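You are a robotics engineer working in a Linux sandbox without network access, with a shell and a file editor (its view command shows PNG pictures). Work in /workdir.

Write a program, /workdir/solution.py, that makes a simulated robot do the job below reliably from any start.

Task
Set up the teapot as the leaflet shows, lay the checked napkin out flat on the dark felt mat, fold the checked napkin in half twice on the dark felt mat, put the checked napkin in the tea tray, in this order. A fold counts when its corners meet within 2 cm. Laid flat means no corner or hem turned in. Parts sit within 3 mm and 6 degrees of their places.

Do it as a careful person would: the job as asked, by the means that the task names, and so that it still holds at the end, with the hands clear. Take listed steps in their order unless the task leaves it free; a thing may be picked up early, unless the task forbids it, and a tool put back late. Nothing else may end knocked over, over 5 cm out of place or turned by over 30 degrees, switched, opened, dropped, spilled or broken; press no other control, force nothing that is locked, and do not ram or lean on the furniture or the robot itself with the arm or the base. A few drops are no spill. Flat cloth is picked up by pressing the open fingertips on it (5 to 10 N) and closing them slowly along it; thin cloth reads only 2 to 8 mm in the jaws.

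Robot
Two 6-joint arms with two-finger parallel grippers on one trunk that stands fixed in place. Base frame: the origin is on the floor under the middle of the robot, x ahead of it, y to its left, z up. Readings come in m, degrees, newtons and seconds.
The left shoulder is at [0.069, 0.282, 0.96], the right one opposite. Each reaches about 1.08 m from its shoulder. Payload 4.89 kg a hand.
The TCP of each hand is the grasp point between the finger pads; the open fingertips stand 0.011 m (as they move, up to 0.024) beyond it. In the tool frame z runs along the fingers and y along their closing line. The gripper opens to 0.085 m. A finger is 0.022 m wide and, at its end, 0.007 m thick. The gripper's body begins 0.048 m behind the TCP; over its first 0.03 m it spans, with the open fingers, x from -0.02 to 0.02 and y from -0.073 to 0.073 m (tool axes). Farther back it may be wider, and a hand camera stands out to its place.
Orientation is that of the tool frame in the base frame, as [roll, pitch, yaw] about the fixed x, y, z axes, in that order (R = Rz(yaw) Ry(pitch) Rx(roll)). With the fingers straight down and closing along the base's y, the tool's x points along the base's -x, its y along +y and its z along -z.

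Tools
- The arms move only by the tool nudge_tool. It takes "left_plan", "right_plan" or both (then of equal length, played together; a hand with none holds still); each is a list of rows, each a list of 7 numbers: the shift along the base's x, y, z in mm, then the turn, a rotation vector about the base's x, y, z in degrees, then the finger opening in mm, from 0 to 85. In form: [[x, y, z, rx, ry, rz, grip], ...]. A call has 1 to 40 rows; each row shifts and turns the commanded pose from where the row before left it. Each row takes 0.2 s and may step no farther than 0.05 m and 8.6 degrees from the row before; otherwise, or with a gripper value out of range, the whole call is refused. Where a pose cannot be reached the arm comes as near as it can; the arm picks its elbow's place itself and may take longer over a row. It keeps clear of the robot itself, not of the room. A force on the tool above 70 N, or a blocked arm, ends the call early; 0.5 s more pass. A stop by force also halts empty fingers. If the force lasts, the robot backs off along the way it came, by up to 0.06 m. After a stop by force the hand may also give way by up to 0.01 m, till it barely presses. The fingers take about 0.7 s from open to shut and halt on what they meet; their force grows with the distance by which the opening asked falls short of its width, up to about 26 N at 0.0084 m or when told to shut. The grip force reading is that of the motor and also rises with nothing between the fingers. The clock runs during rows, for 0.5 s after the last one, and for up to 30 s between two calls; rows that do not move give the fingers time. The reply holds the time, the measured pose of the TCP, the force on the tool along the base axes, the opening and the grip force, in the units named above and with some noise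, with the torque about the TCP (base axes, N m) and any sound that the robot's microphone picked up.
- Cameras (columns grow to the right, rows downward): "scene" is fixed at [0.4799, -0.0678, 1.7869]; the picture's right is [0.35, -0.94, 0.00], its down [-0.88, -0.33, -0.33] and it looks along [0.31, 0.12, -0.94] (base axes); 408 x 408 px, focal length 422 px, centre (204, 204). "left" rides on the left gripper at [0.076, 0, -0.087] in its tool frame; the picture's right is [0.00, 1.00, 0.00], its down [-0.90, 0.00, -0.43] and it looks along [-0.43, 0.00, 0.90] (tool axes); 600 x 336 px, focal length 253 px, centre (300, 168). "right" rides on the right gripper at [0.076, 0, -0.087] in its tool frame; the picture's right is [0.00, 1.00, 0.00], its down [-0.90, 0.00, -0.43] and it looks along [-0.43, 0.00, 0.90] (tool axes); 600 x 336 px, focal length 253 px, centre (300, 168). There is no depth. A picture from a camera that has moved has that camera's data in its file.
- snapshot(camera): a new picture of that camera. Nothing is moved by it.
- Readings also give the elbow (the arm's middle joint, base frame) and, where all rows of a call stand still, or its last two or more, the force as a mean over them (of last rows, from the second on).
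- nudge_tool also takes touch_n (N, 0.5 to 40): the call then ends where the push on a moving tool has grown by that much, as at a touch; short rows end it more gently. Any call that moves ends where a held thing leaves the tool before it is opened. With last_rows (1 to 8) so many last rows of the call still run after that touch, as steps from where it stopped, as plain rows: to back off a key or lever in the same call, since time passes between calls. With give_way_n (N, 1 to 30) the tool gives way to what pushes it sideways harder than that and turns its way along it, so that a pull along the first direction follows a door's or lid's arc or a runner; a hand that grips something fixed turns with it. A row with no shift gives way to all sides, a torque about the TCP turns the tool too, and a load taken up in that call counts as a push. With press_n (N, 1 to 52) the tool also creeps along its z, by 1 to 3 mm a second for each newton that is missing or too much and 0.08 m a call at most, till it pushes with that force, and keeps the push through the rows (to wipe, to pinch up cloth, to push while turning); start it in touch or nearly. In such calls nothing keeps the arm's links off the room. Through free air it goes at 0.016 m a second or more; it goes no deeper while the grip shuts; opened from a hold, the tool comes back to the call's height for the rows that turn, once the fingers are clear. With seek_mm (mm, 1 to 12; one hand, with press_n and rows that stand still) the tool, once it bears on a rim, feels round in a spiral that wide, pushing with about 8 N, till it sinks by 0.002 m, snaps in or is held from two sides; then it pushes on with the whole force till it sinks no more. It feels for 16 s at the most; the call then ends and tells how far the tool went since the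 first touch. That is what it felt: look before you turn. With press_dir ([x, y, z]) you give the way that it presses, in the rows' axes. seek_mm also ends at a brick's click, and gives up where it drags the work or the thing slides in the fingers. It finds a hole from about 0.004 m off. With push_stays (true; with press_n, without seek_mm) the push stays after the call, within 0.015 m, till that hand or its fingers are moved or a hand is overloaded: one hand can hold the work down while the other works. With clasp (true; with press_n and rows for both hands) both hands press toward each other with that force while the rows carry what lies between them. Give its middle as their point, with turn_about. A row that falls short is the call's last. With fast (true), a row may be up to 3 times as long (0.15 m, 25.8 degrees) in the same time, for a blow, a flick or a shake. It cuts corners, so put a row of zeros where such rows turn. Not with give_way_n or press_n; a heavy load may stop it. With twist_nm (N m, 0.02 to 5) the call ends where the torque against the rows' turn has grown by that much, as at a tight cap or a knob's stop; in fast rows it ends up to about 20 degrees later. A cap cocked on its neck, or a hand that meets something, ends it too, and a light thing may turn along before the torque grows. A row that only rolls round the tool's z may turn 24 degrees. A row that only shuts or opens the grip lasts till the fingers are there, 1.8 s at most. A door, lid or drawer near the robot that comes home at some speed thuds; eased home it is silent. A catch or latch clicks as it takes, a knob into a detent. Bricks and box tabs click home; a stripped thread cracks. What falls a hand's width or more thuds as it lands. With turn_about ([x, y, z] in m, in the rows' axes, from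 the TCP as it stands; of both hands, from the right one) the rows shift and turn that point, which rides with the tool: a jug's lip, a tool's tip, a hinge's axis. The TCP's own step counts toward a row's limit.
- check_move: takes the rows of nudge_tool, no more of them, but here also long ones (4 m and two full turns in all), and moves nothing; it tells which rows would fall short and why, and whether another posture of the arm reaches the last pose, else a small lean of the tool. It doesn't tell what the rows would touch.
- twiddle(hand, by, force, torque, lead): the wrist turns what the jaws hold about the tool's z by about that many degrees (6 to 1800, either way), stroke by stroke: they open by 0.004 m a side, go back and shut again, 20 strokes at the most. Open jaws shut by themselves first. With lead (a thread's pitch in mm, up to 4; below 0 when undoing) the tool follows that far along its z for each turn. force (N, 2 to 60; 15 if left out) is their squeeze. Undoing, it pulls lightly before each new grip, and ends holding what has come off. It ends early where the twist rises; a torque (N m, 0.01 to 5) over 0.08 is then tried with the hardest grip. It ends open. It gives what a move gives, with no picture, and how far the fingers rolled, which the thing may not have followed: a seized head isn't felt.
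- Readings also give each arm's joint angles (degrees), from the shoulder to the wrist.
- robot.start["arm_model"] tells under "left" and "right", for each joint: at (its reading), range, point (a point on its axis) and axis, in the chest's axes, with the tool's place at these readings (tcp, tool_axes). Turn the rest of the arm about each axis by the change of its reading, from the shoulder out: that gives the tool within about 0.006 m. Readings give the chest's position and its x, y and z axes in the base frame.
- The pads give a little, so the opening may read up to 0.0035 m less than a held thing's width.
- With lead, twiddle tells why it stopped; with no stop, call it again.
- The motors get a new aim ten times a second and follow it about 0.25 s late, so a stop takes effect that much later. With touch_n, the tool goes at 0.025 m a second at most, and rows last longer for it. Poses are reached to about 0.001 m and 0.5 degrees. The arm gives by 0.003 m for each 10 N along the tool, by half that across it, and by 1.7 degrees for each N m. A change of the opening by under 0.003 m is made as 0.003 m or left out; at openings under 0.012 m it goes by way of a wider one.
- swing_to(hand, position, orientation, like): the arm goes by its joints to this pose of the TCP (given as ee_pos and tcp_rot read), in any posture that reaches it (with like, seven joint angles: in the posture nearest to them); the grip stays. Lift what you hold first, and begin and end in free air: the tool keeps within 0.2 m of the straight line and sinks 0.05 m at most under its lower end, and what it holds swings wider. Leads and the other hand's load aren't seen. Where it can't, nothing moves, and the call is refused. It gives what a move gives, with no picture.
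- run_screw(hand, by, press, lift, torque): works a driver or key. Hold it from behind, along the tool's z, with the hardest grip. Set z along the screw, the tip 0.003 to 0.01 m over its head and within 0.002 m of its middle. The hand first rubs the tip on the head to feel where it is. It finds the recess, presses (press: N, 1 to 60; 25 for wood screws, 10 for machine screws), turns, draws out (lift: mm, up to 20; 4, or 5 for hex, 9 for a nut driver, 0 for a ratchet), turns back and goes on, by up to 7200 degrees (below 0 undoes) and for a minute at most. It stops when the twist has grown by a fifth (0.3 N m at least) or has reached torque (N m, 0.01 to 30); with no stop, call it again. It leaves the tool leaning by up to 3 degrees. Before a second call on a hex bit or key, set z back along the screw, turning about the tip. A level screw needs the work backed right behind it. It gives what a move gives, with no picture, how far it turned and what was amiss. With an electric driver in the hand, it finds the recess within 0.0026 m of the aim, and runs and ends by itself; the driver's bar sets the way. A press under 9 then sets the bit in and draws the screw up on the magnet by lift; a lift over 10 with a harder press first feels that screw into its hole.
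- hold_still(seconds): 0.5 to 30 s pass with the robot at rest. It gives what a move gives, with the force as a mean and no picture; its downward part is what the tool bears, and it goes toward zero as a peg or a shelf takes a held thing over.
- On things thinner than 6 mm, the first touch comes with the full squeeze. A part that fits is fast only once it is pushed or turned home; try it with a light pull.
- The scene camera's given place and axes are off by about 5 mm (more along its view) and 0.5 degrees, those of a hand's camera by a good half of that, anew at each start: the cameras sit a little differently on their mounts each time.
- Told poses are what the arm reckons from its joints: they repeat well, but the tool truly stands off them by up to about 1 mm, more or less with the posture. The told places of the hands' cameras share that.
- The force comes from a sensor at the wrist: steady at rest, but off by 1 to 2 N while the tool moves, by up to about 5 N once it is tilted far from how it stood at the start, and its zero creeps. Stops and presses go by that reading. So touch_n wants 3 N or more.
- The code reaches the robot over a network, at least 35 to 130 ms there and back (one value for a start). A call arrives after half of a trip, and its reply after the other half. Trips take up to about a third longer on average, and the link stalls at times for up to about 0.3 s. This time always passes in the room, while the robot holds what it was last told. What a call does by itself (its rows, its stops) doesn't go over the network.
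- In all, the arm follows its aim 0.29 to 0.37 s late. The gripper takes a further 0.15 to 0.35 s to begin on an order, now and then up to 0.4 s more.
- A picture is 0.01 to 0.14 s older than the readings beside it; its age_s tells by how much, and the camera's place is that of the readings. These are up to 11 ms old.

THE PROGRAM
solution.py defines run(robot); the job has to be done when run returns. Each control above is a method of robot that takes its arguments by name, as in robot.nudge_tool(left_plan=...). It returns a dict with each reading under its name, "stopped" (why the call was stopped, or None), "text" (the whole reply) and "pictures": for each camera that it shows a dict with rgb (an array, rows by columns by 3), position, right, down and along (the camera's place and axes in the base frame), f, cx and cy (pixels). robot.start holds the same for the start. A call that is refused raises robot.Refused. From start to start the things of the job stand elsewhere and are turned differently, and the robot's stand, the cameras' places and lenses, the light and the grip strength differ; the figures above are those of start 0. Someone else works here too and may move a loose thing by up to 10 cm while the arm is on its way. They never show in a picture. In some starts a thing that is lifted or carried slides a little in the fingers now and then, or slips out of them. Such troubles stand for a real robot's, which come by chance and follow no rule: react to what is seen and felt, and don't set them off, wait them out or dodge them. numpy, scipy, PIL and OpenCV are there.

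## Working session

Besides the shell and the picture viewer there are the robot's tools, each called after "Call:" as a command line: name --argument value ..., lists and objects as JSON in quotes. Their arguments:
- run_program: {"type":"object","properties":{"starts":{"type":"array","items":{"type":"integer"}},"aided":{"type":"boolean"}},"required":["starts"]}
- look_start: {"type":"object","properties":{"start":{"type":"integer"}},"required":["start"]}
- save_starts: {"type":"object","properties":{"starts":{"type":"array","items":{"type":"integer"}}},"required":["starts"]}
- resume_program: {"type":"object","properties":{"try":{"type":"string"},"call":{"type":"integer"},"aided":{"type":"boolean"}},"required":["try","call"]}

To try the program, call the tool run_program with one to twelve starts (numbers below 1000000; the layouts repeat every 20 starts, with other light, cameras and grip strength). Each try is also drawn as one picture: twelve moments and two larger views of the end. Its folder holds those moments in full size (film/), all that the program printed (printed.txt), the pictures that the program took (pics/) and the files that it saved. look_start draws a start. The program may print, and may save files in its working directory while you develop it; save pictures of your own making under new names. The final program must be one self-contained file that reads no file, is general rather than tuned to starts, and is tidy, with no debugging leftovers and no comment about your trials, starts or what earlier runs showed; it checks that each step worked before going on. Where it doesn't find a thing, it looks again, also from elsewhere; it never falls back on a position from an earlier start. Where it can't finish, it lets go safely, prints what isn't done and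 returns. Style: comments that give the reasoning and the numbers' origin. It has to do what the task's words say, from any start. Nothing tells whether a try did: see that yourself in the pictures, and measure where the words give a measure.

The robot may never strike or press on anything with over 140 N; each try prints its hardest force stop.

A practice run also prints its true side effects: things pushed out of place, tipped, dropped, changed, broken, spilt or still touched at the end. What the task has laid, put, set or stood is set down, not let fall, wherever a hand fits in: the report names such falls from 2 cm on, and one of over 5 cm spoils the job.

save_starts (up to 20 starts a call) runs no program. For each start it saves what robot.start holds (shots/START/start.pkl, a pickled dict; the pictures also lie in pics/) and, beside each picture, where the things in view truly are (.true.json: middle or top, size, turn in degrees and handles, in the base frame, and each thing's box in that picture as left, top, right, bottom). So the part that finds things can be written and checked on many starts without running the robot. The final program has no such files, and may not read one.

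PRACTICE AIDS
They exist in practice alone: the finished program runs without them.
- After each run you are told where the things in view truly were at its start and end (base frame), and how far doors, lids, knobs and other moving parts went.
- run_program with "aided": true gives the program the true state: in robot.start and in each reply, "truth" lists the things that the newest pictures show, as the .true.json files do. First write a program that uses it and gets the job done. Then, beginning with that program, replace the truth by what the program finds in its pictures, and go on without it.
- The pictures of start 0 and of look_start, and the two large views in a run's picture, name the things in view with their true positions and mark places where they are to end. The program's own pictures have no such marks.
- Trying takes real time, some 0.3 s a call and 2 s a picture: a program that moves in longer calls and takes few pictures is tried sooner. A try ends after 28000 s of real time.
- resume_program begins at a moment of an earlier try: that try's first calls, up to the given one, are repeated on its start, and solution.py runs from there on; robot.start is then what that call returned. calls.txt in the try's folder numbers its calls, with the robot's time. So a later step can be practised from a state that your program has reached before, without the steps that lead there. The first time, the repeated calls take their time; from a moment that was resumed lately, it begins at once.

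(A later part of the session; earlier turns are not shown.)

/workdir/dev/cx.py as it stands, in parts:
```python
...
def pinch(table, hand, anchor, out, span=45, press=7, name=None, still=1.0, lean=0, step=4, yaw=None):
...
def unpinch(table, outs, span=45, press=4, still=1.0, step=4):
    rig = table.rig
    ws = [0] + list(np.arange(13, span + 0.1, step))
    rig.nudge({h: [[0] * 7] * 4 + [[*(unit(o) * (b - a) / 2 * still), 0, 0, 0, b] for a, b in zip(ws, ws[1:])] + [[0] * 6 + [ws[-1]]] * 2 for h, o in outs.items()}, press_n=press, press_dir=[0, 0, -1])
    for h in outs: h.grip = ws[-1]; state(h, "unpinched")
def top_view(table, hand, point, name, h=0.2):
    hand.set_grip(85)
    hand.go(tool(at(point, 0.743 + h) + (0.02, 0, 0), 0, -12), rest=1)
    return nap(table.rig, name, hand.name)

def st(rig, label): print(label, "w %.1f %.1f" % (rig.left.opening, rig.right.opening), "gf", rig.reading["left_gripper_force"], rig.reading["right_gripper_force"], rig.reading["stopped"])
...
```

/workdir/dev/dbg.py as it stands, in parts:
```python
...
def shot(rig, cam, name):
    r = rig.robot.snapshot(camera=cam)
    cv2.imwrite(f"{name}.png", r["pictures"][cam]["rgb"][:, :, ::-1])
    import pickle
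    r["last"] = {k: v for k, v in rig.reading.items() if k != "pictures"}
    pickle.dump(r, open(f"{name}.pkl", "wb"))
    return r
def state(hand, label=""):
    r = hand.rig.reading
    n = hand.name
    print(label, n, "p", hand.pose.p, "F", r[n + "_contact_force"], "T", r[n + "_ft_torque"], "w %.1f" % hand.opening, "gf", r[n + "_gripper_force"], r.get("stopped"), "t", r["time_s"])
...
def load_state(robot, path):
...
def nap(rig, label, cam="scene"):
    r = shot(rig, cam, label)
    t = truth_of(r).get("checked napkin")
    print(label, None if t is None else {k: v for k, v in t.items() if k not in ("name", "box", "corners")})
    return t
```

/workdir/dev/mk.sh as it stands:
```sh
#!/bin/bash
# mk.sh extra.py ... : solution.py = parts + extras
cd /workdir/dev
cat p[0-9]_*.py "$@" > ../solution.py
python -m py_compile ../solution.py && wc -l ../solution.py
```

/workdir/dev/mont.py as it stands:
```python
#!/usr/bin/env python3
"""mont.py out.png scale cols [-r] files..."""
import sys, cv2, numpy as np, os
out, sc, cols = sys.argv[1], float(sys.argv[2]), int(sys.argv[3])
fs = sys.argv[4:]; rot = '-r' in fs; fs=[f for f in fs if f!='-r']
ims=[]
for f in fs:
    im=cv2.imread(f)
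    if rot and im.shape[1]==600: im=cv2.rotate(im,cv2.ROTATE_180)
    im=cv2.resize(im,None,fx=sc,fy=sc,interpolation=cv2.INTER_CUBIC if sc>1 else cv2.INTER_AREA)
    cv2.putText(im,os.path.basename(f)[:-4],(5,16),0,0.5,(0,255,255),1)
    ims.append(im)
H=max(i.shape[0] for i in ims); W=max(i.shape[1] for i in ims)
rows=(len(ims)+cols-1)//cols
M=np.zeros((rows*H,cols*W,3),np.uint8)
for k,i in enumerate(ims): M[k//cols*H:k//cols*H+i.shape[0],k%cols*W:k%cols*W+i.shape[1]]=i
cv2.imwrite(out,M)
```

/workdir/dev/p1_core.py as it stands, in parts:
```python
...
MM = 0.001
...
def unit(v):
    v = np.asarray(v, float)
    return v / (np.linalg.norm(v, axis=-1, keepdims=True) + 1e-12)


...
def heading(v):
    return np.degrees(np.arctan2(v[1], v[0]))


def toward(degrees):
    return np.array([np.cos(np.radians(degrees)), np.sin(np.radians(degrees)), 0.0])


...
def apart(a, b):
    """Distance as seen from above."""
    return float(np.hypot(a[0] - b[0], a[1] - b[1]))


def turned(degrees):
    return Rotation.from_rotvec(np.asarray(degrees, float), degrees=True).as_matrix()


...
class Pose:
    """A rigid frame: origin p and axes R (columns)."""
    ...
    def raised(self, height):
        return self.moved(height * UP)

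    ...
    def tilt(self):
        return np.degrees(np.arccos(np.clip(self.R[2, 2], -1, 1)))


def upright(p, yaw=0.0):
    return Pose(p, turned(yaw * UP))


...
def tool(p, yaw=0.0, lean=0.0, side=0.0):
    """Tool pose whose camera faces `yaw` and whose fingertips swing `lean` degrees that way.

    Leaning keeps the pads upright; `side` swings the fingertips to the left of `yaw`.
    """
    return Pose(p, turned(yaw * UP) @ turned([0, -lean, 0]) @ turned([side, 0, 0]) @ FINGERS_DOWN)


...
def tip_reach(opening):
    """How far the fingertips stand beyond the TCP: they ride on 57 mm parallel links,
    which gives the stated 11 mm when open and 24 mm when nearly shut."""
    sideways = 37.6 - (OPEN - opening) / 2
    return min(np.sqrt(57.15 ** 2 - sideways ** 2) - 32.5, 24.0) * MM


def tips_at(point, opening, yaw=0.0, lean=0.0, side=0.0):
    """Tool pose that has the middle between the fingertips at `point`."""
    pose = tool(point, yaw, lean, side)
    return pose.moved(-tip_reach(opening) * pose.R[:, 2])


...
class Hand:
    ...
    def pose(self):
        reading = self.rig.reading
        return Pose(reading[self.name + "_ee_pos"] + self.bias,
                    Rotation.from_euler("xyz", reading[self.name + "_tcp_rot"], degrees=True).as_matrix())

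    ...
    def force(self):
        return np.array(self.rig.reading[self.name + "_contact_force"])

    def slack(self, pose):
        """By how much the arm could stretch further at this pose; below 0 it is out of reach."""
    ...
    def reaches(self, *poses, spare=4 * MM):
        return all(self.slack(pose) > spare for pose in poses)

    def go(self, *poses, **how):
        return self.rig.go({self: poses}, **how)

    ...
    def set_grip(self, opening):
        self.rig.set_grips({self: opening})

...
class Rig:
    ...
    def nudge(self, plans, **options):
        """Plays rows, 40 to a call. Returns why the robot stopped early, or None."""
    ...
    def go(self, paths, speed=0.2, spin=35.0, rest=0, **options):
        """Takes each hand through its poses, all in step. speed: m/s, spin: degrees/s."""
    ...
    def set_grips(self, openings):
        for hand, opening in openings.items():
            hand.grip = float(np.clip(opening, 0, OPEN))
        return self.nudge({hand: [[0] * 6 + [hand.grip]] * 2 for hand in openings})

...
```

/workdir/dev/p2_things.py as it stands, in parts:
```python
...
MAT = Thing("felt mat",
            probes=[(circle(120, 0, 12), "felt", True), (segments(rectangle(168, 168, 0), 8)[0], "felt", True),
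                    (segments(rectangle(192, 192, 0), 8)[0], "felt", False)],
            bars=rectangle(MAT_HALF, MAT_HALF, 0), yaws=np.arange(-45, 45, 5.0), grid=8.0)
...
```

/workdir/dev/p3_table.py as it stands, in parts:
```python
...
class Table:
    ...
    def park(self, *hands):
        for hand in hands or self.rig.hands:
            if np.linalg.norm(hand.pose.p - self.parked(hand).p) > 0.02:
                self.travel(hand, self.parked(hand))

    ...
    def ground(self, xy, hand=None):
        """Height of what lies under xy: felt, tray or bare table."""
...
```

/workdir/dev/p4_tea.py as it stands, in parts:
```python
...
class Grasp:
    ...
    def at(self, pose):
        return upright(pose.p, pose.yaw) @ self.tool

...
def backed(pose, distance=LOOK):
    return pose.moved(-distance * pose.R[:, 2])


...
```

View /workdir/v/a.png

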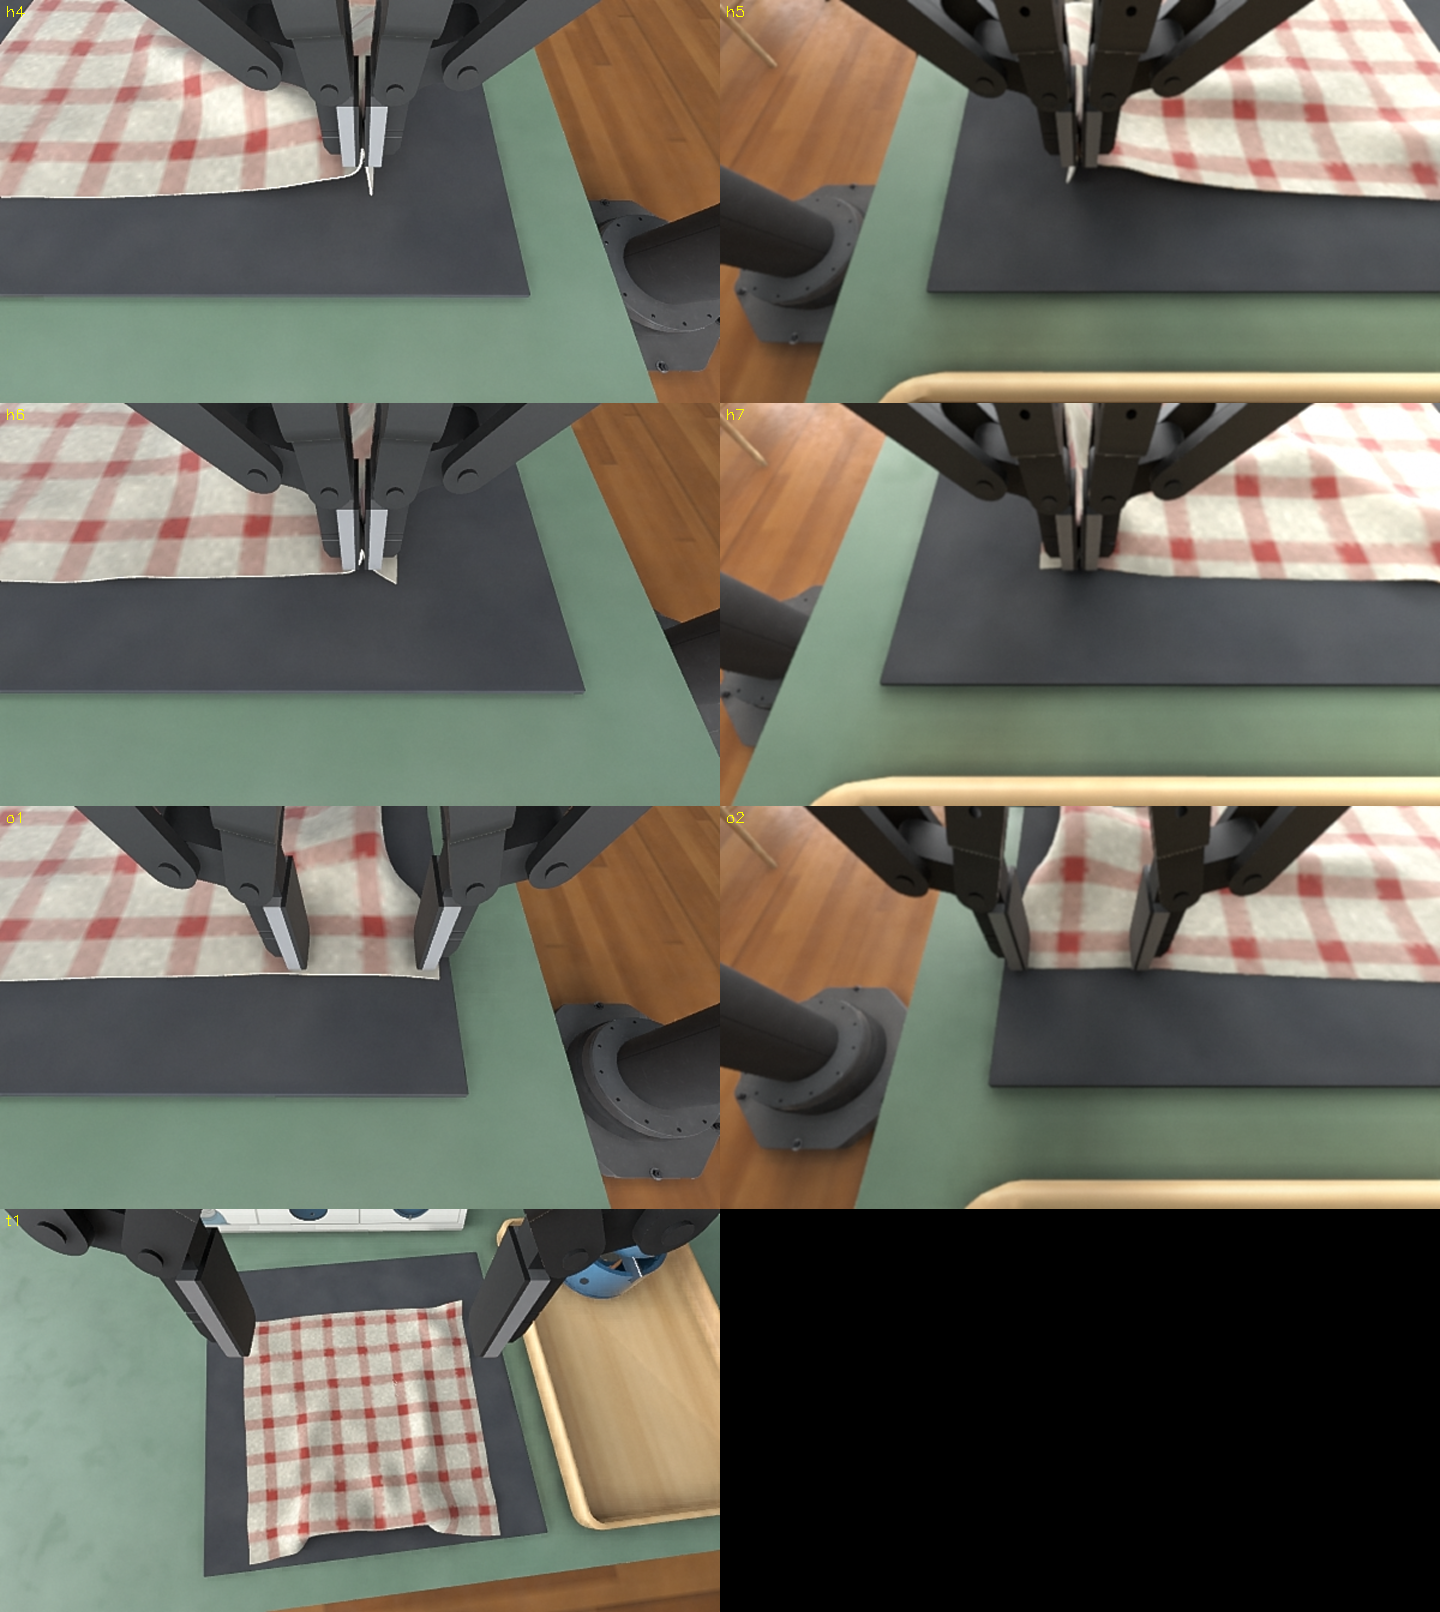

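```bash
cd /workdir/dev; cat >> cx.py <<'E'
def pair(table, *P, y=-0.03, yaw=-135, **kw):
    """P: (x, z, half, tilt[, yaw]); left hand's yaw, the right one mirrored"""
    rig = table.rig
    def one(h, x, z, half, tilt, yw=yaw):
        R = turned([0, -tilt, 0]) @ tool((0, 0, 0), yw * h.side).R
        return Pose(np.array((x, y + h.side * half, table.level[h] + z)) - tip_reach(0) * R[:, 2], R)
    paths = {h: [one(h, *p) for p in P] for h in rig.hands}
    for h in rig.hands:
        if not h.reaches(*paths[h], spare=0): print("REACH", h.name, [round(h.slack(p), 3) for p in paths[h]])
    return rig.go(paths, **kw)
E
cat > c10.py <<'E'
def run(robot):
    table = load_state(robot, "/workdir/runs/009_start1/state.pkl"); rig = table.rig
    L, R = rig.left, rig.right
    L.grip = 85; R.grip = 45
    t = nap(rig, "t0")
    K = np.array(t["own_corners"])
    oL, oR = toward(135), toward(-135)
    pinch(table, L, K[0] - 0.05 * oL, oL, yaw=45, name="pl")
    pinch(table, R, K[3] - 0.036 * oR, oR, yaw=-45, name="pr")
    print("apart", apart(L.pose.p, R.pose.p))
    half = apart(L.pose.p, R.pose.p) / 2 + 0.003
    rig.go({h: [h.pose.raised(0.05)] for h in (L, R)}, speed=0.08); st(rig, "up")
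    pair(table, (0.85, 0.25, half, 15), (1.0, 0.28, half, 45), yaw=45, rest=3, speed=0.12); nap(rig, "h2", "left"); shot(rig, "right", "h3"); st(rig, "far")
    pair(table, (0.98, 0.25, half, 45), (0.89, 0.18, half, 30), (0.73, 0.04, half, 0), (0.715, 0.022, half, 0), yaw=45, speed=0.12); nap(rig, "h4", "left"); shot(rig, "right", "h5"); st(rig, "down")
    pair(table, (0.722, 0.002, half - 0.005, 0), yaw=45, speed=0.04)
    rig.nudge({h: [[0] * 7] * 3 + [[-5, h.side * 1.2, 0, 0, 0, 0, 0]] * 4 for h in (L, R)}, press_n=3, press_dir=[0, 0, -1])
    unpinch(table, {L: oL, R: oR})
    shot(rig, "left", "o1"); shot(rig, "right", "o2")
    rig.go({h: [backed(h.pose, 0.05)] for h in (L, R)}, speed=0.08)
    table.park(R)
    top_view(table, L, (0.76, -0.03), "t1", 0.26)
    table.park(L); nap(rig, "s2")
E
./mk.sh dbg.py cx.py c10.py
```

```text
1323 ../solution.py
```

Call:
resume_program --try "018_start1" --call 270 --aided true

```text
start 1: the program ran to its end; ended at 548 s after 36 calls; force stops 0; side effects: none; picture: runs/019_start1/film.png
truly, at the start (base frame, m): tealight glass middle [0.716, -0.19, 0.749], turned 104.0 degrees; tealight middle [0.701, -0.1, 0.751], turned 128.0 degrees; warmer cross middle [0.724, 0.044, 0.75], turned -48.0 degrees; teapot middle [0.907, 0.044, 0.781], turned 112.0 degrees; tea infuser middle [0.791, -0.19, 0.773], turned -86.0 degrees; teapot lid middle [0.853, -0.113, 0.759], turned 176.0 degrees; checked napkin middle [0.797, 0.299, 0.758], its own corners [[0.742, 0.395, 0.757], [0.775, 0.283, 0.741], [0.828, 0.185, 0.741], [0.843, 0.395, 0.741]], 33% lying open; dark felt mat top [0.828, -0.03, 0.743], turned 180.0 degrees; tea tray top [0.843, -0.36, 0.746], turned 180.0 degrees; tea tray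 middle [0.843, -0.36, 0.752], turned -90.0 degrees
truly, at the end (base frame, m): tealight glass middle [0.97, -0.36, 0.758], turned 74.0 degrees; tealight middle [0.97, -0.36, 0.764], turned 105.0 degrees; warmer cross middle [0.97, -0.361, 0.789], turned -90.0 degrees; teapot middle [0.97, -0.358, 0.834], turned -90.0 degrees; tea infuser middle [0.971, -0.359, 0.852], turned -100.0 degrees; teapot lid middle [0.972, -0.359, 0.891], turned 159.0 degrees; checked napkin middle [0.848, -0.115, 0.754], its own corners [[0.896, -0.14, 0.75], [0.921, -0.016, 0.744], [0.941, -0.146, 0.748], [0.692, -0.148, 0.752]], 43% lying open; dark felt mat top [0.828, -0.03, 0.743], turned 180.0 degrees; tea tray top [0.843, -0.36, 0.746], turned 180.0 degrees
t0 {'centre': [0.794, -0.03, 0.746], 'top_z': 0.762, 'own_corners': [[0.655, 0.103, 0.744], [0.931, 0.104, 0.744], [0.926, -0.168, 0.757], [0.652, -0.157, 0.745]], 'lies_open': 0.95}
gathered left p [0.6848 0.0732 0.768 ] F [-2.0, 2.5, 8.4] T [0.09, 0.17, -0.02] w 11.2 gf 1.8 None t 496.4
pinched left p [0.6849 0.0727 0.7678] F [-1.8, 1.5, 7.7] T [-0.03, 0.05, -0.01] w 1.7 gf 3.2 None t 502.3
gathered right p [ 0.6732 -0.136   0.7684] F [-1.1, -0.8, 7.3] T [0.19, -0.07, 0.03] w 12.3 gf 0.1 None t 512.3
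pinched right p [ 0.674  -0.135   0.7687] F [1.7, 1.4, 7.5] T [0.12, 0.02, 0.02] w 2.5 gf 6.3 None t 518.2
apart 0.20762253867117098
up w 1.1 2.5 gf 2.6 6.4 None
h2 {'centre': [0.842, -0.095, 0.817], 'top_z': 0.978, 'own_corners': [[0.812, -0.116, 0.744], [0.888, 0.047, 0.744], [0.954, -0.206, 0.771], [0.829, -0.139, 0.975]], 'lies_open': 0.38}
far w 0.0 2.5 gf 0.1 6.4 stopped in row 10 (left hand): the held thing left the tool; the commanded pose is now the measured one
h4 {'centre': [0.86, -0.117, 0.755], 'top_z': 0.782, 'own_corners': [[0.898, -0.137, 0.755], [0.92, -0.016, 0.744], [0.957, -0.152, 0.744], [0.715, -0.139, 0.771]], 'lies_open': 0.41}
down w 0.0 2.5 gf 0.0 6.1 None
unpinched left p [0.6869 0.0923 0.7641] F [-0.4, -0.9, 2.9] T [-0.08, 0.0, 0.05] w 44.8 gf 0.1 None t 534.7
unpinched right p [ 0.6868 -0.1524  0.7663] F [0.4, 2.2, 4.2] T [0.08, 0.04, 0.04] w 45.6 gf 1.1 None t 534.7
t1 {'centre': [0.848, -0.115, 0.754], 'top_z': 0.783, 'own_corners': [[0.896, -0.14, 0.75], [0.921, -0.016, 0.744], [0.941, -0.146, 0.748], [0.692, -0.148, 0.752]], 'lies_open': 0.43}
s2 {'centre': [0.848, -0.115, 0.754], 'top_z': 0.783, 'own_corners': [[0.896, -0.14, 0.75], [0.921, -0.016, 0.744], [0.941, -0.146, 0.748], [0.692, -0.148, 0.752]], 'lies_open': 0.43}
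```

```bash
cd /workdir/runs/019_start1; tail -1 calls.txt; python ../../dev/mont.py ../../v/a.png 1.1 2 -r plb.png prb.png h2.png h3.png h4.png h5.png o1.png o2.png t1.png
```

```text
306 547.5 s snapshot
```

View /workdir/v/a.png

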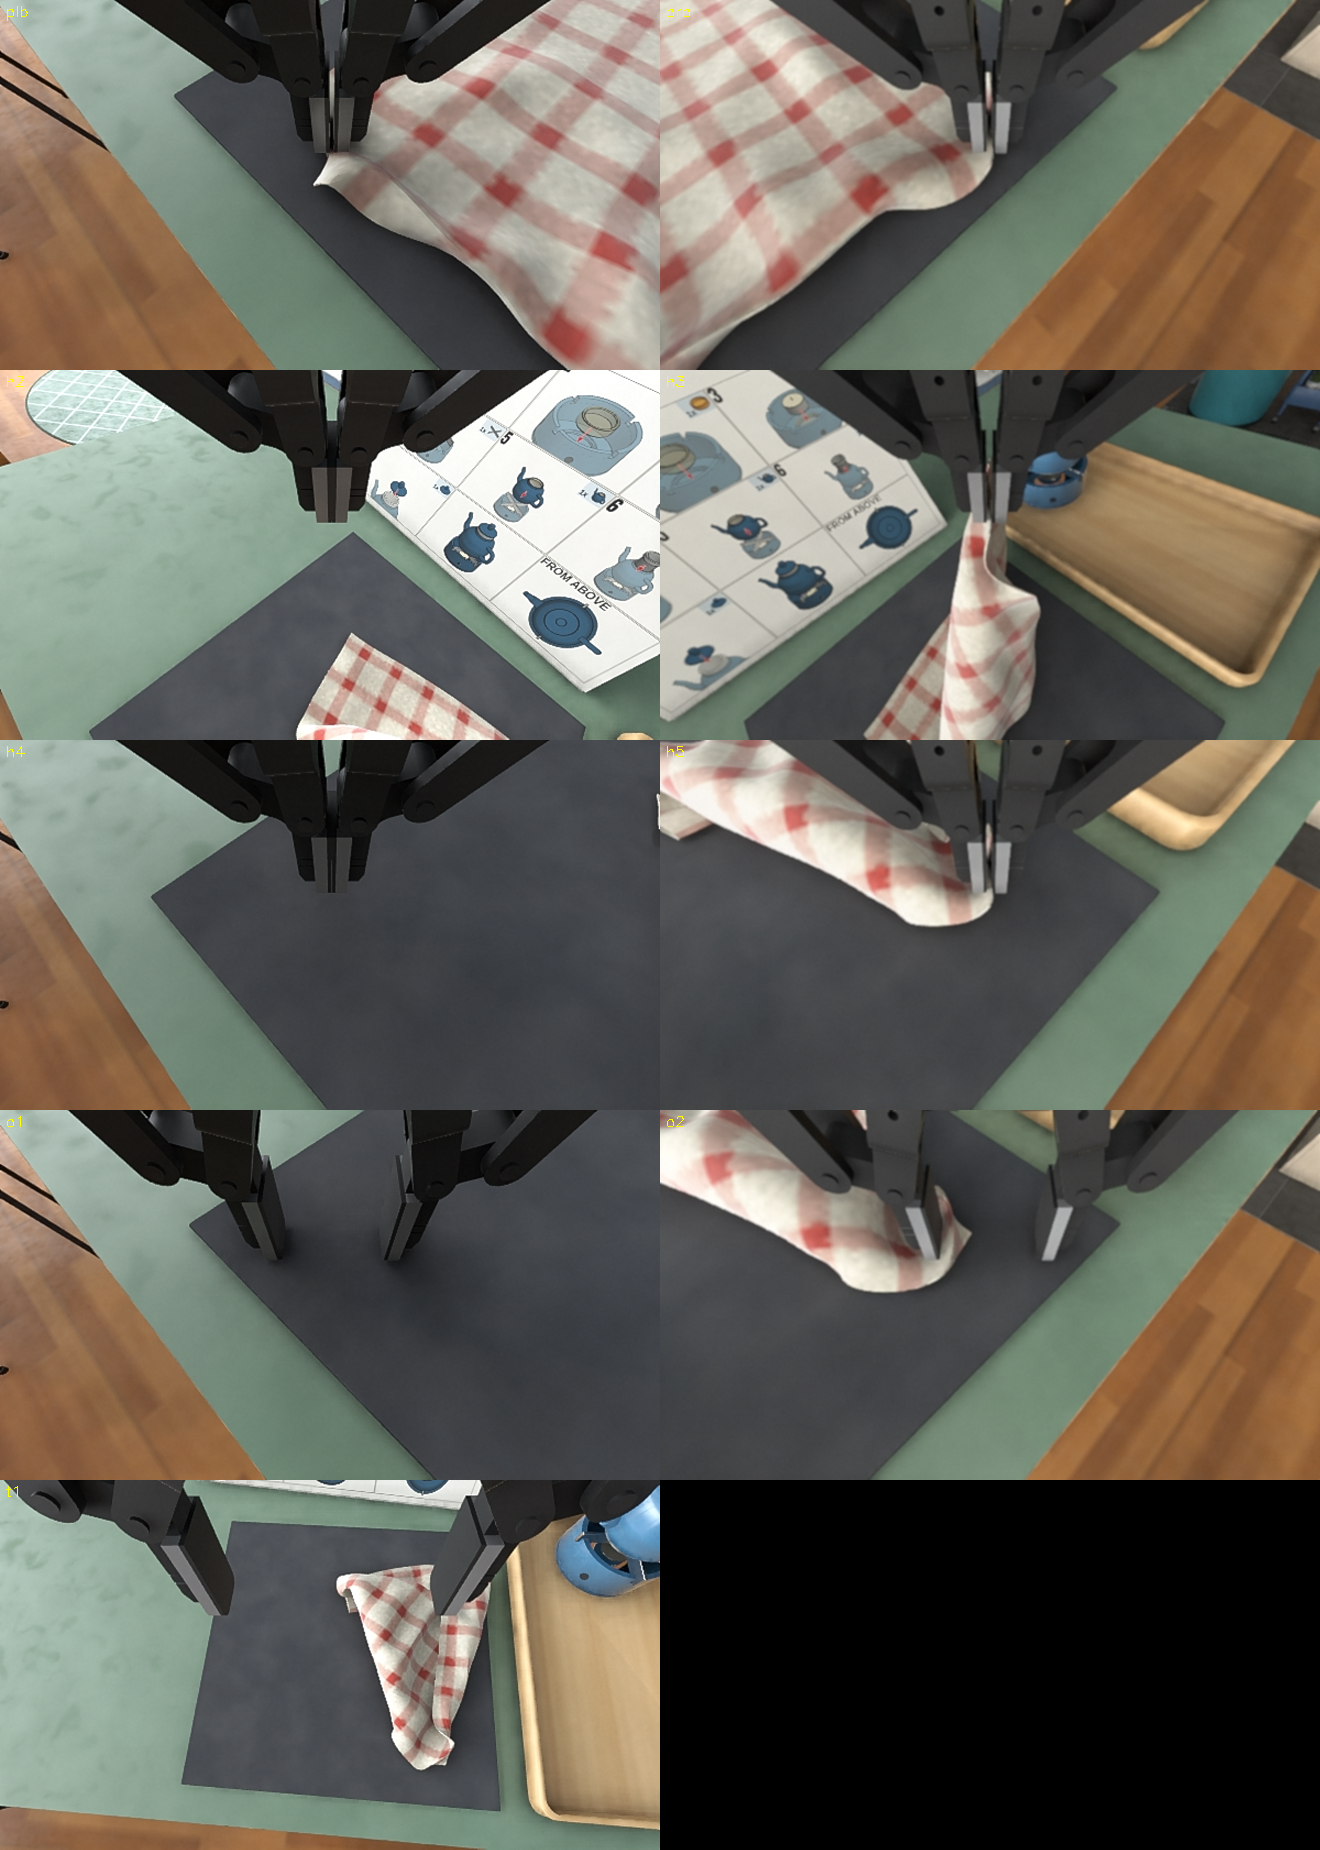

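```bash
cd /workdir/dev; cat > g1.py <<'E'
def run(robot):
    def do(label, ws, **kw):
        t0 = do.t
        r = robot.nudge_tool(left_plan=[[0] * 6 + [w] for w in ws], right_plan=[[0] * 6 + [w] for w in ws], **kw)
        do.t = r["time_s"]
        print(label, ws if len(ws) < 4 else (ws[0], "..", ws[-2], ws[-1]), "w %.1f %.1f" % (r["left_grip_width"] * 1000, r["right_grip_width"] * 1000), "gf", r["left_gripper_force"], r["right_gripper_force"], "dt %.1f" % (do.t - t0))
    do.t = 0
    for k in range(2):
        do("a", [45]); do("a", [0]); do("a", [0])
        do("b", [45]); do("b", [17]); do("b", [0]); do("b", [0])
        do("c", [45]); do("c", list(range(41, 12, -4)) + [0]); do("c", [0])
        do("d", [45]); do("d", [11]); do("d", [0]); do("d", [0])
        do("e", [45]); do("e", [2]); do("e", [0]); do("e", [1]); do("e", [0]); do("e", [4]); do("e", [0])
E
./mk.sh dbg.py g1.py
```

```text
1271 ../solution.py
```

Call:
run_program --starts '[1]' --aided true

```text
start 1: the program ran to its end; ended at 61 s after 42 calls; force stops 0; side effects: none; picture: runs/020_start1/film.png
truly, at the start (base frame, m): tealight glass middle [0.716, -0.19, 0.749], turned 104.0 degrees; tealight middle [0.701, -0.1, 0.751], turned 128.0 degrees; warmer cross middle [0.724, 0.044, 0.75], turned -48.0 degrees; teapot middle [0.907, 0.044, 0.781], turned 112.0 degrees; tea infuser middle [0.791, -0.19, 0.773], turned -86.0 degrees; teapot lid middle [0.853, -0.113, 0.759], turned 176.0 degrees; checked napkin middle [0.797, 0.299, 0.758], its own corners [[0.742, 0.395, 0.757], [0.775, 0.283, 0.741], [0.828, 0.185, 0.741], [0.843, 0.395, 0.741]], 33% lying open; dark felt mat top [0.828, -0.03, 0.743], turned 180.0 degrees; tea tray top [0.843,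 -0.36, 0.746], turned 180.0 degrees; tea tray middle [0.843, -0.36, 0.752], turned -90.0 degrees
truly, at the end (base frame, m): tealight glass middle [0.716, -0.19, 0.749], turned 104.0 degrees; tealight middle [0.701, -0.1, 0.751], turned 128.0 degrees; warmer cross middle [0.724, 0.044, 0.75], turned -48.0 degrees; teapot middle [0.907, 0.044, 0.781], turned 112.0 degrees; tea infuser middle [0.791, -0.19, 0.773], turned -86.0 degrees; teapot lid middle [0.853, -0.113, 0.759], turned 176.0 degrees; checked napkin middle [0.797, 0.299, 0.758], its own corners [[0.742, 0.395, 0.757], [0.775, 0.283, 0.741], [0.828, 0.185, 0.741], [0.843, 0.395, 0.741]], 33% lying open; dark felt mat top [0.828, -0.03, 0.743], turned 180.0 degrees; tea tray top [0.843, -0.36, 0.746], turned 180.0 degrees; tea tray middle [0.843, -0.36, 0.752], turned -90.0 degrees
a [45] w 45.1 45.1 gf 0.1 0.1 dt 1.5
a [0] w 0.0 0.0 gf 15.3 15.3 dt 1.5
a [0] w 0.0 0.0 gf 14.9 15.9 dt 1.0
b [45] w 45.1 44.8 gf 0.0 0.0 dt 1.5
b [17] w 17.1 16.8 gf 0.0 0.0 dt 1.5
b [0] w 0.0 0.0 gf 16.2 17.4 dt 1.6
b [0] w 0.0 0.0 gf 15.5 16.7 dt 0.9
c [45] w 45.1 44.8 gf 0.1 0.0 dt 1.5
c (41, '..', 13, 0) w 0.0 0.0 gf 17.0 16.1 dt 3.1
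c [0] w 0.0 0.0 gf 17.0 16.1 dt 0.9
d [45] w 45.6 45.1 gf 0.1 0.1 dt 1.7
d [11] w 10.4 11.2 gf 0.1 0.1 dt 1.5
d [0] w 0.0 0.0 gf 16.9 16.1 dt 1.4
d [0] w 0.0 0.0 gf 16.8 15.4 dt 0.9
e [45] w 45.6 44.8 gf 0.0 0.0 dt 1.5
e [2] w 1.1 2.0 gf 0.1 0.0 dt 1.7
e [0] w 0.0 0.0 gf 17.0 16.8 dt 1.6
e [1] w 0.0 0.0 gf 17.2 16.9 dt 0.9
e [0] w 0.0 0.0 gf 16.9 17.4 dt 0.9
e [4] w 3.9 3.9 gf 0.0 0.1 dt 1.5
e [0] w 0.0 0.0 gf 16.8 17.1 dt 1.6
a [45] w 45.1 45.1 gf 0.2 0.1 dt 1.5
a [0] w 0.0 0.0 gf 17.1 16.6 dt 1.5
a [0] w 0.0 0.0 gf 16.9 16.3 dt 0.9
b [45] w 45.1 45.1 gf 0.1 0.1 dt 1.7
b [17] w 17.1 17.1 gf 0.0 0.2 dt 1.5
b [0] w 0.0 0.0 gf 15.2 15.3 dt 1.3
b [0] w 0.0 0.0 gf 15.9 15.4 dt 1.0
c [45] w 45.1 45.1 gf 0.0 0.1 dt 1.7
c (41, '..', 13, 0) w 0.0 0.0 gf 14.2 15.1 dt 3.1
c [0] w 0.0 0.0 gf 14.8 14.9 dt 0.9
d [45] w 45.1 44.8 gf 0.0 0.0 dt 1.7
d [11] w 11.2 10.9 gf 0.0 0.0 dt 1.5
d [0] w 0.0 0.0 gf 15.4 17.0 dt 1.4
d [0] w 0.0 0.0 gf 16.5 16.8 dt 0.9
e [45] w 44.8 45.1 gf 0.1 0.0 dt 1.7
e [2] w 2.0 2.5 gf 0.1 0.0 dt 1.5
e [0] w 0.0 0.0 gf 16.6 16.9 dt 1.7
e [1] w 0.0 0.0 gf 16.7 16.9 dt 0.9
e [0] w 0.0 0.0 gf 16.5 17.3 dt 0.9
e [4] w 3.9 3.9 gf 0.0 0.0 dt 1.5
e [0] w 0.0 0.0 gf 16.8 16.9 dt 1.8
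```

```bash
cd /workdir/dev; cat > c11.py <<'E'
def run(robot):
    table = load_state(robot, "/workdir/runs/009_start1/state.pkl"); rig = table.rig
    L, R = rig.left, rig.right
    L.grip = 85; R.grip = 45
    hand = L
    def s(label): print(label, "w %.1f gf %.1f F %.1f t %.1f" % (hand.opening, rig.reading["left_gripper_force"], hand.force[2], rig.reading["time_s"]), end=" | ")
    hand.set_grip(45)
    for i, (x, y, end, up) in enumerate([(0.72, 0.085, 17, 0.0), (0.78, 0.085, 17, 2.5), (0.84, 0.085, 21, 2.5), (0.72, 0.03, 13, 2.5), (0.78, 0.03, 17, 1.5), (0.84, 0.03, 17, 4)]):
        g = tips_at((x, y, table.level[L]), 45, -90)
        hand.go(g.raised(0.03)); hand.go(g.raised(0.004), speed=0.08)
        ws = list(np.arange(45, end - 0.1, -4))
        rig.nudge({hand: [[0] * 6 + [45]] * 5 + [[0] * 6 + [w] for w in ws[1:]] + [[0] * 6 + [end]] * 3}, press_n=7, press_dir=[0, 0, -1]); hand.grip = end; s(f"{i} {end} {up}:")
        if up: rig.nudge({hand: [[0, 0, up, 0, 0, 0, end], [0] * 6 + [end]]}); s("up")
        rig.nudge({hand: [[0] * 7]}); hand.grip = 0; s("shut")
        hand.go(hand.pose.raised(0.02), speed=0.05, rest=2); s("lift"); print()
        shot(rig, "left", f"q{i}")
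        hand.go(g.raised(0.003), speed=0.05)
        unpinch(table, {hand: (0, 0, 0)})
        hand.go(g.raised(0.03))
    top_view(table, L, (0.76, -0.03), "t1", 0.26)
E
./mk.sh dbg.py cx.py c11.py
```

```text
1321 ../solution.py
```

Call:
resume_program --try "018_start1" --call 270 --aided true

```text
start 1: the program ran to its end; ended at 618 s after 64 calls; force stops 0; side effects: none; picture: runs/021_start1/film.png
truly, at the start (base frame, m): tealight glass middle [0.716, -0.19, 0.749], turned 104.0 degrees; tealight middle [0.701, -0.1, 0.751], turned 128.0 degrees; warmer cross middle [0.724, 0.044, 0.75], turned -48.0 degrees; teapot middle [0.907, 0.044, 0.781], turned 112.0 degrees; tea infuser middle [0.791, -0.19, 0.773], turned -86.0 degrees; teapot lid middle [0.853, -0.113, 0.759], turned 176.0 degrees; checked napkin middle [0.797, 0.299, 0.758], its own corners [[0.742, 0.395, 0.757], [0.775, 0.283, 0.741], [0.828, 0.185, 0.741], [0.843, 0.395, 0.741]], 33% lying open; dark felt mat top [0.828, -0.03, 0.743], turned 180.0 degrees; tea tray top [0.843, -0.36, 0.746], turned 180.0 degrees; tea tray middle [0.843, -0.36, 0.752], turned -90.0 degrees
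truly, at the end (base frame, m): tealight glass middle [0.97, -0.36, 0.758], turned 74.0 degrees; warmer cross middle [0.97, -0.361, 0.789], turned -90.0 degrees; teapot middle [0.97, -0.358, 0.834], turned -90.0 degrees; tea infuser middle [0.971, -0.359, 0.852], turned -100.0 degrees; teapot lid middle [0.972, -0.359, 0.891], turned 159.0 degrees; checked napkin middle [0.785, -0.022, 0.746], its own corners [[0.669, 0.119, 0.744], [0.888, 0.117, 0.744], [0.922, -0.144, 0.759], [0.654, -0.152, 0.744]], 87% lying open; dark felt mat top [0.828, -0.03, 0.743], turned 180.0 degrees; tea tray top [0.843, -0.36, 0.746], turned 180.0 degrees; tea set leaflet middle [1.158, 0.004, 0.873], turned -95.0 degrees; tea tray middle [0.843, -0.36, 0.752], turned -90.0 degrees; tea warmer middle [0.971, -0.36, 0.768], turned -90.0 degrees
0 17 0.0: w 15.7 gf 1.0 F 6.7 t 496.3 | shut w 7.3 gf 3.1 F 8.9 t 502.0 | lift w 2.0 gf 20.5 F 0.2 t 503.1 | 
unpinched left p [0.7202 0.085  0.7654] F [0.2, 0.0, 3.4] T [0.02, 0.05, 0.02] w 45.6 gf 0.0 None t 508.4
1 17 2.5: w 15.7 gf 1.5 F 7.0 t 515.9 | up w 14.8 gf 0.2 F 3.1 t 517.0 | shut w 2.5 gf 5.8 F 3.1 t 522.7 | lift w 2.5 gf 5.2 F 0.0 t 524.4 | 
unpinched left p [0.7804 0.0849 0.7653] F [0.6, 0.9, 3.7] T [-0.1, 0.08, 0.01] w 45.1 gf 0.1 None t 530.3
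2 21 2.5: w 20.7 gf 1.0 F 6.4 t 537.9 | up w 20.4 gf 0.7 F 3.1 t 539.0 | shut w 2.8 gf 6.7 F 3.0 t 544.7 | lift w 2.5 gf 6.5 F 0.2 t 546.4 | 
unpinched left p [0.8399 0.0851 0.7654] F [-0.7, 0.9, 4.2] T [-0.09, 0.04, 0.02] w 45.1 gf 0.0 None t 551.9
3 13 2.5: w 11.5 gf 1.2 F 6.0 t 561.3 | up w 11.2 gf 0.0 F 2.8 t 562.4 | shut w 2.0 gf 3.0 F 3.2 t 568.1 | lift w 2.0 gf 2.7 F -0.7 t 569.8 | 
unpinched left p [0.72   0.0303 0.7653] F [-1.0, 0.4, 4.6] T [0.0, 0.0, -0.01] w 44.8 gf 0.6 None t 575.3
4 17 1.5: w 16.0 gf 1.9 F 6.9 t 584.4 | up w 15.7 gf 0.9 F 3.5 t 585.5 | shut w 2.0 gf 18.9 F 3.2 t 587.4 | lift w 2.0 gf 18.8 F -0.2 t 589.1 | 
unpinched left p [0.7805 0.0306 0.7652] F [1.3, 0.7, 3.3] T [-0.09, 0.15, 0.01] w 45.6 gf 0.1 None t 594.4
5 17 4: w 15.1 gf 1.6 F 7.5 t 602.5 | up w 14.3 gf 0.5 F 0.7 t 603.6 | shut w 2.0 gf 20.9 F 0.4 t 605.3 | lift w 2.0 gf 21.0 F -0.3 t 607.0 | 
unpinched left p [0.84   0.0296 0.7652] F [0.6, 0.4, 4.6] T [-0.03, 0.11, 0.0] w 44.8 gf 0.1 None t 612.7
t1 {'centre': [0.785, -0.022, 0.746], 'top_z': 0.761, 'own_corners': [[0.669, 0.119, 0.744], [0.888, 0.117, 0.744], [0.922, -0.144, 0.759], [0.654, -0.152, 0.744]], 'lies_open': 0.87}
```

```bash
cd /workdir/runs/021_start1; grep -v unpinched printed.txt; python ../../dev/mont.py ../../v/a.png 1 2 -r q?.png t1.png
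```

```text
0 17 0.0: w 15.7 gf 1.0 F 6.7 t 496.3 | shut w 7.3 gf 3.1 F 8.9 t 502.0 | lift w 2.0 gf 20.5 F 0.2 t 503.1 | 
1 17 2.5: w 15.7 gf 1.5 F 7.0 t 515.9 | up w 14.8 gf 0.2 F 3.1 t 517.0 | shut w 2.5 gf 5.8 F 3.1 t 522.7 | lift w 2.5 gf 5.2 F 0.0 t 524.4 | 
2 21 2.5: w 20.7 gf 1.0 F 6.4 t 537.9 | up w 20.4 gf 0.7 F 3.1 t 539.0 | shut w 2.8 gf 6.7 F 3.0 t 544.7 | lift w 2.5 gf 6.5 F 0.2 t 546.4 | 
3 13 2.5: w 11.5 gf 1.2 F 6.0 t 561.3 | up w 11.2 gf 0.0 F 2.8 t 562.4 | shut w 2.0 gf 3.0 F 3.2 t 568.1 | lift w 2.0 gf 2.7 F -0.7 t 569.8 | 
4 17 1.5: w 16.0 gf 1.9 F 6.9 t 584.4 | up w 15.7 gf 0.9 F 3.5 t 585.5 | shut w 2.0 gf 18.9 F 3.2 t 587.4 | lift w 2.0 gf 18.8 F -0.2 t 589.1 | 
5 17 4: w 15.1 gf 1.6 F 7.5 t 602.5 | up w 14.3 gf 0.5 F 0.7 t 603.6 | shut w 2.0 gf 20.9 F 0.4 t 605.3 | lift w 2.0 gf 21.0 F -0.3 t 607.0 | 
t1 {'centre': [0.785, -0.022, 0.746], 'top_z': 0.761, 'own_corners': [[0.669, 0.119, 0.744], [0.888, 0.117, 0.744], [0.922, -0.144, 0.759], [0.654, -0.152, 0.744]], 'lies_open': 0.87}
```

View /workdir/v/a.png

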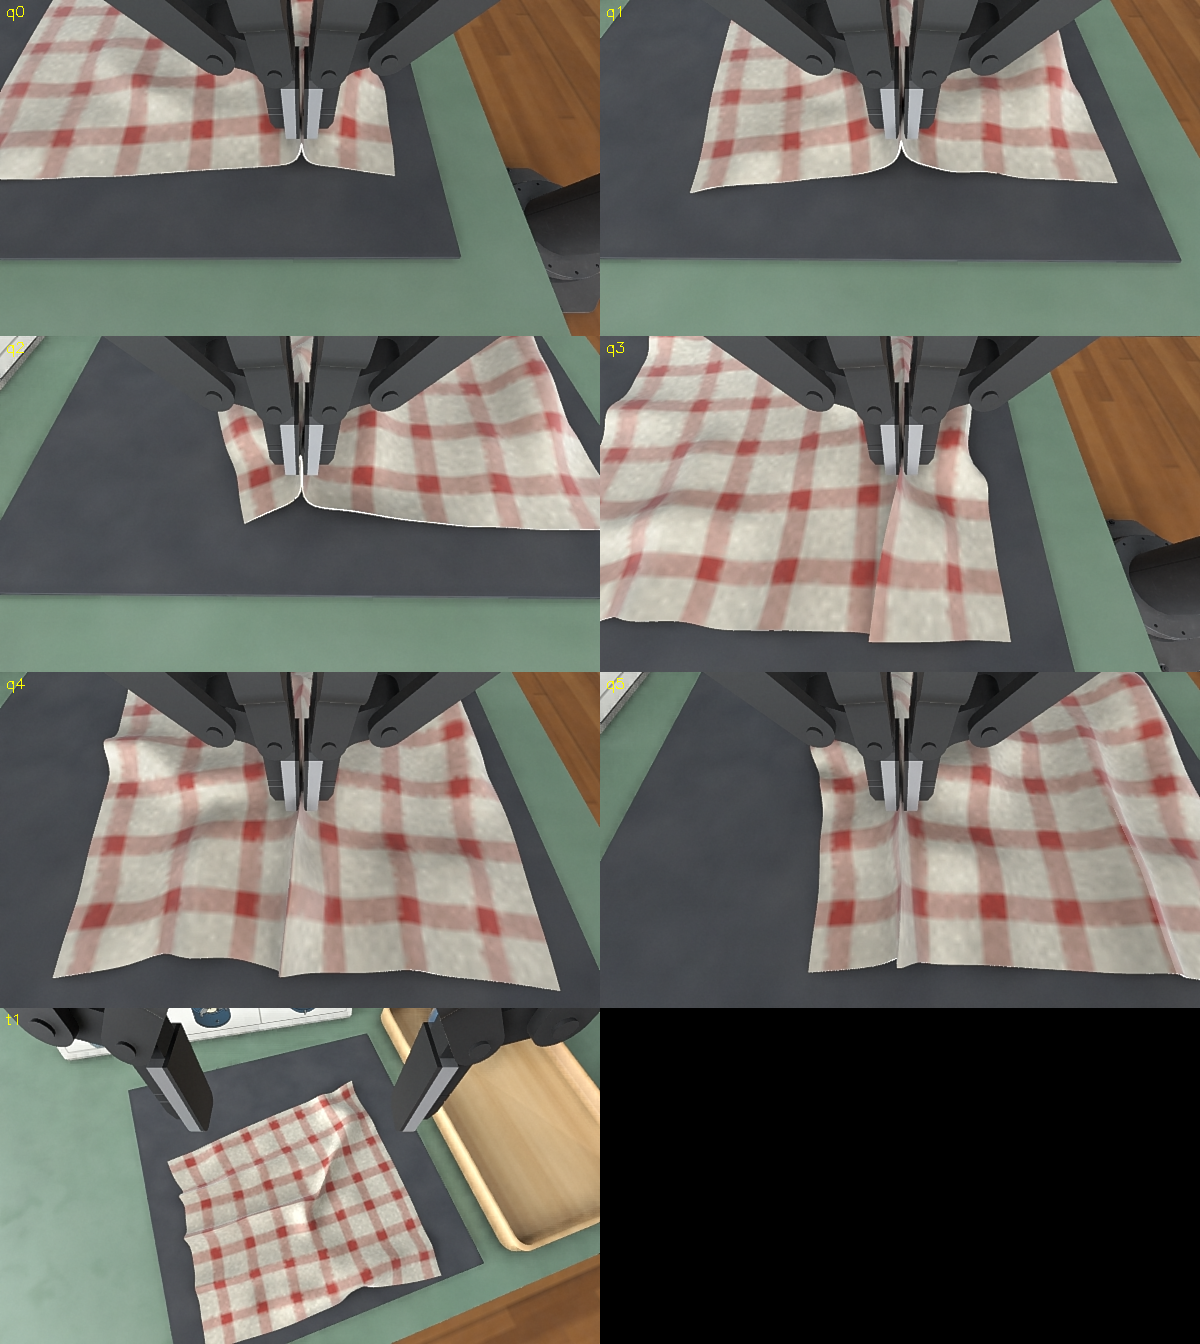

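```bash
cd /workdir/dev; cat > cx.py <<'E'
def st(rig, label): print(label, "w %.1f %.1f" % (rig.left.opening, rig.right.opening), "gf", rig.reading["left_gripper_force"], rig.reading["right_gripper_force"], rig.reading["stopped"], "t", rig.reading["time_s"])
def pinch(table, spots, span=45, press=7, name=None, end=17, up=4.0):
    """spots: {hand: (middle point, yaw, lean, drift)}; drift: unit vector along which the hand follows one finger"""
    rig = table.rig
    if any(abs(h.grip - span) > 1 for h in spots): rig.set_grips({h: span for h in spots})
    g = {h: tips_at(at(p, table.ground(p, h) + 0.011 * abs(np.sin(np.radians(lean)))), span, yaw, lean) for h, (p, yaw, lean, _) in spots.items()}
    for h in g:
        if not h.reaches(g[h], g[h].raised(0.06), spare=0): print("REACH", h.name, h.slack(g[h]))
    rig.go({h: [h.pose.raised(max(0, 0.83 - h.pose.p[2])), g[h].raised(0.06)] for h in g})
    rig.go({h: [g[h].raised(0.005)] for h in g}, speed=0.1, rest=1)
    rig.go({h: [g[h].raised(0.004)] for h in g}, speed=0.02)
    for h in g:
        print("off", h.name, (h.pose.p - g[h].raised(0.004).p) / MM)
        if name: shot(rig, h.name, name + "a" + h.name[0])
    ws = list(np.linspace(span, end, int(round((span - end) / 4)) + 1))
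    rig.nudge({h: [[0] * 6 + [span]] * 5 + [[*(np.array(spots[h][3]) * (a - b) / 2), 0, 0, 0, b] for a, b in zip(ws, ws[1:])] + [[0] * 6 + [end]] * 3 for h in g}, press_n=press, press_dir=[0, 0, -1])
    rig.nudge({h: [[0, 0, up, 0, 0, 0, end], [0] * 6 + [end]] for h in g})
    print("F", [h.force[2] for h in g])
    rig.nudge({h: [[0] * 7] for h in g})
    for h in g:
        h.grip = 0
        if name: shot(rig, h.name, name + "b" + h.name[0])
    st(rig, "pinched")
def unpinch(table, outs, span=45, press=4, still=1.0, step=4):
    rig = table.rig
    ws = [0] + list(np.arange(13, span + 0.1, step))
    rig.nudge({h: [[0] * 7] * 4 + [[*(unit(o) * (b - a) / 2 * still), 0, 0, 0, b] for a, b in zip(ws, ws[1:])] + [[0] * 6 + [ws[-1]]] * 2 for h, o in outs.items()}, press_n=press, press_dir=[0, 0, -1])
    for h in outs: h.grip = ws[-1]
def top_view(table, hand, point, name, h=0.2):
    hand.set_grip(85)
    hand.go(tool(at(point, 0.743 + h) + (0.02, 0, 0), 0, -12), rest=1)
    return nap(table.rig, name, hand.name)
def pair(table, frame, *P, yaw=-90, lean=0, hands=None, **kw):
    """P: (x, z, half, tilt) in the frame; left hand's yaw, the right one mirrored"""
    rig = table.rig
    def one(h, x, z, half, tilt):
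        R = turned([0, -tilt, 0]) @ tool((0, 0, 0), yaw * h.side, lean).R
        return upright(at(frame.p, table.level[h]), frame.yaw) @ Pose(np.array((x, h.side * half, z)) - tip_reach(0) * R[:, 2], R)
    paths = {h: [one(h, *p) for p in P] for h in hands or rig.hands}
    for h in paths:
        if not h.reaches(*paths[h], spare=0): print("REACH", h.name, [round(h.slack(p), 3) for p in paths[h]])
    r = rig.go(paths, **kw)
    for h in paths:
        if np.linalg.norm(h.pose.p - paths[h][-1].p) > 0.004: print("SHORT", h.name, (h.pose.p - paths[h][-1].p) / MM)
    return r
def slip_out(table, hands, opening=16):
    rig = table.rig
    for h in hands: h.grip = opening
    rig.go({h: [h.pose.raised(opening / 2 * MM * abs(h.pose.R[2, 1]))] for h in hands}, rest=4)
    rig.go({h: [backed(h.pose, 0.04)] for h in hands}, speed=0.05)
    rig.go({h: [h.pose.raised(0.06)] for h in hands})
def begin(robot):
    table = load_state(robot, "/workdir/runs/009_start1/state.pkl"); rig = table.rig
    for h in rig.hands: h.grip = min(85, round(h.opening))
    return table, rig, rig.left, rig.right
O = np.zeros(3)
E
cat > c12.py <<'E'
def run(robot):
    table, rig, L, R = begin(robot)
    t = nap(rig, "t0")
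    K = np.array(t["own_corners"])
    a, b = (K[0] + K[1]) / 2, (K[2] + K[3]) / 2
    way = unit(at(a - b, 0))
    pinch(table, {L: (a - 0.016 * way, heading(-way), 0, O), R: (b + 0.02 * way, heading(way), 0, O)}, name="p")
    half = apart(L.pose.p, R.pose.p) / 2
    here = upright((L.pose.p + R.pose.p) / 2, heading(way) - 90)
    pair(table, here, (0, 0.16, half, 0), speed=0.1, rest=1); st(rig, "up"); nap(rig, "h1", "left")
    mat = upright(table.place[MAT].p, 0)
    pair(table, mat, (0.13, 0.15, half, 45), speed=0.1, rest=1)
    pair(table, mat, (0.1, 0.12, half, 45), (-0.02, 0.025, half, 50), (-0.08, 0.008, half, 50), speed=0.1, rest=1); st(rig, "down"); nap(rig, "h2", "left"); shot(rig, "right", "h3")
    slip_out(table, (L, R))
    table.park(R)
    top_view(table, L, (0.8, -0.03), "t1", 0.2)
    table.park(L); nap(rig, "s2")
E
./mk.sh dbg.py cx.py c12.py
```

```text
1331 ../solution.py
```

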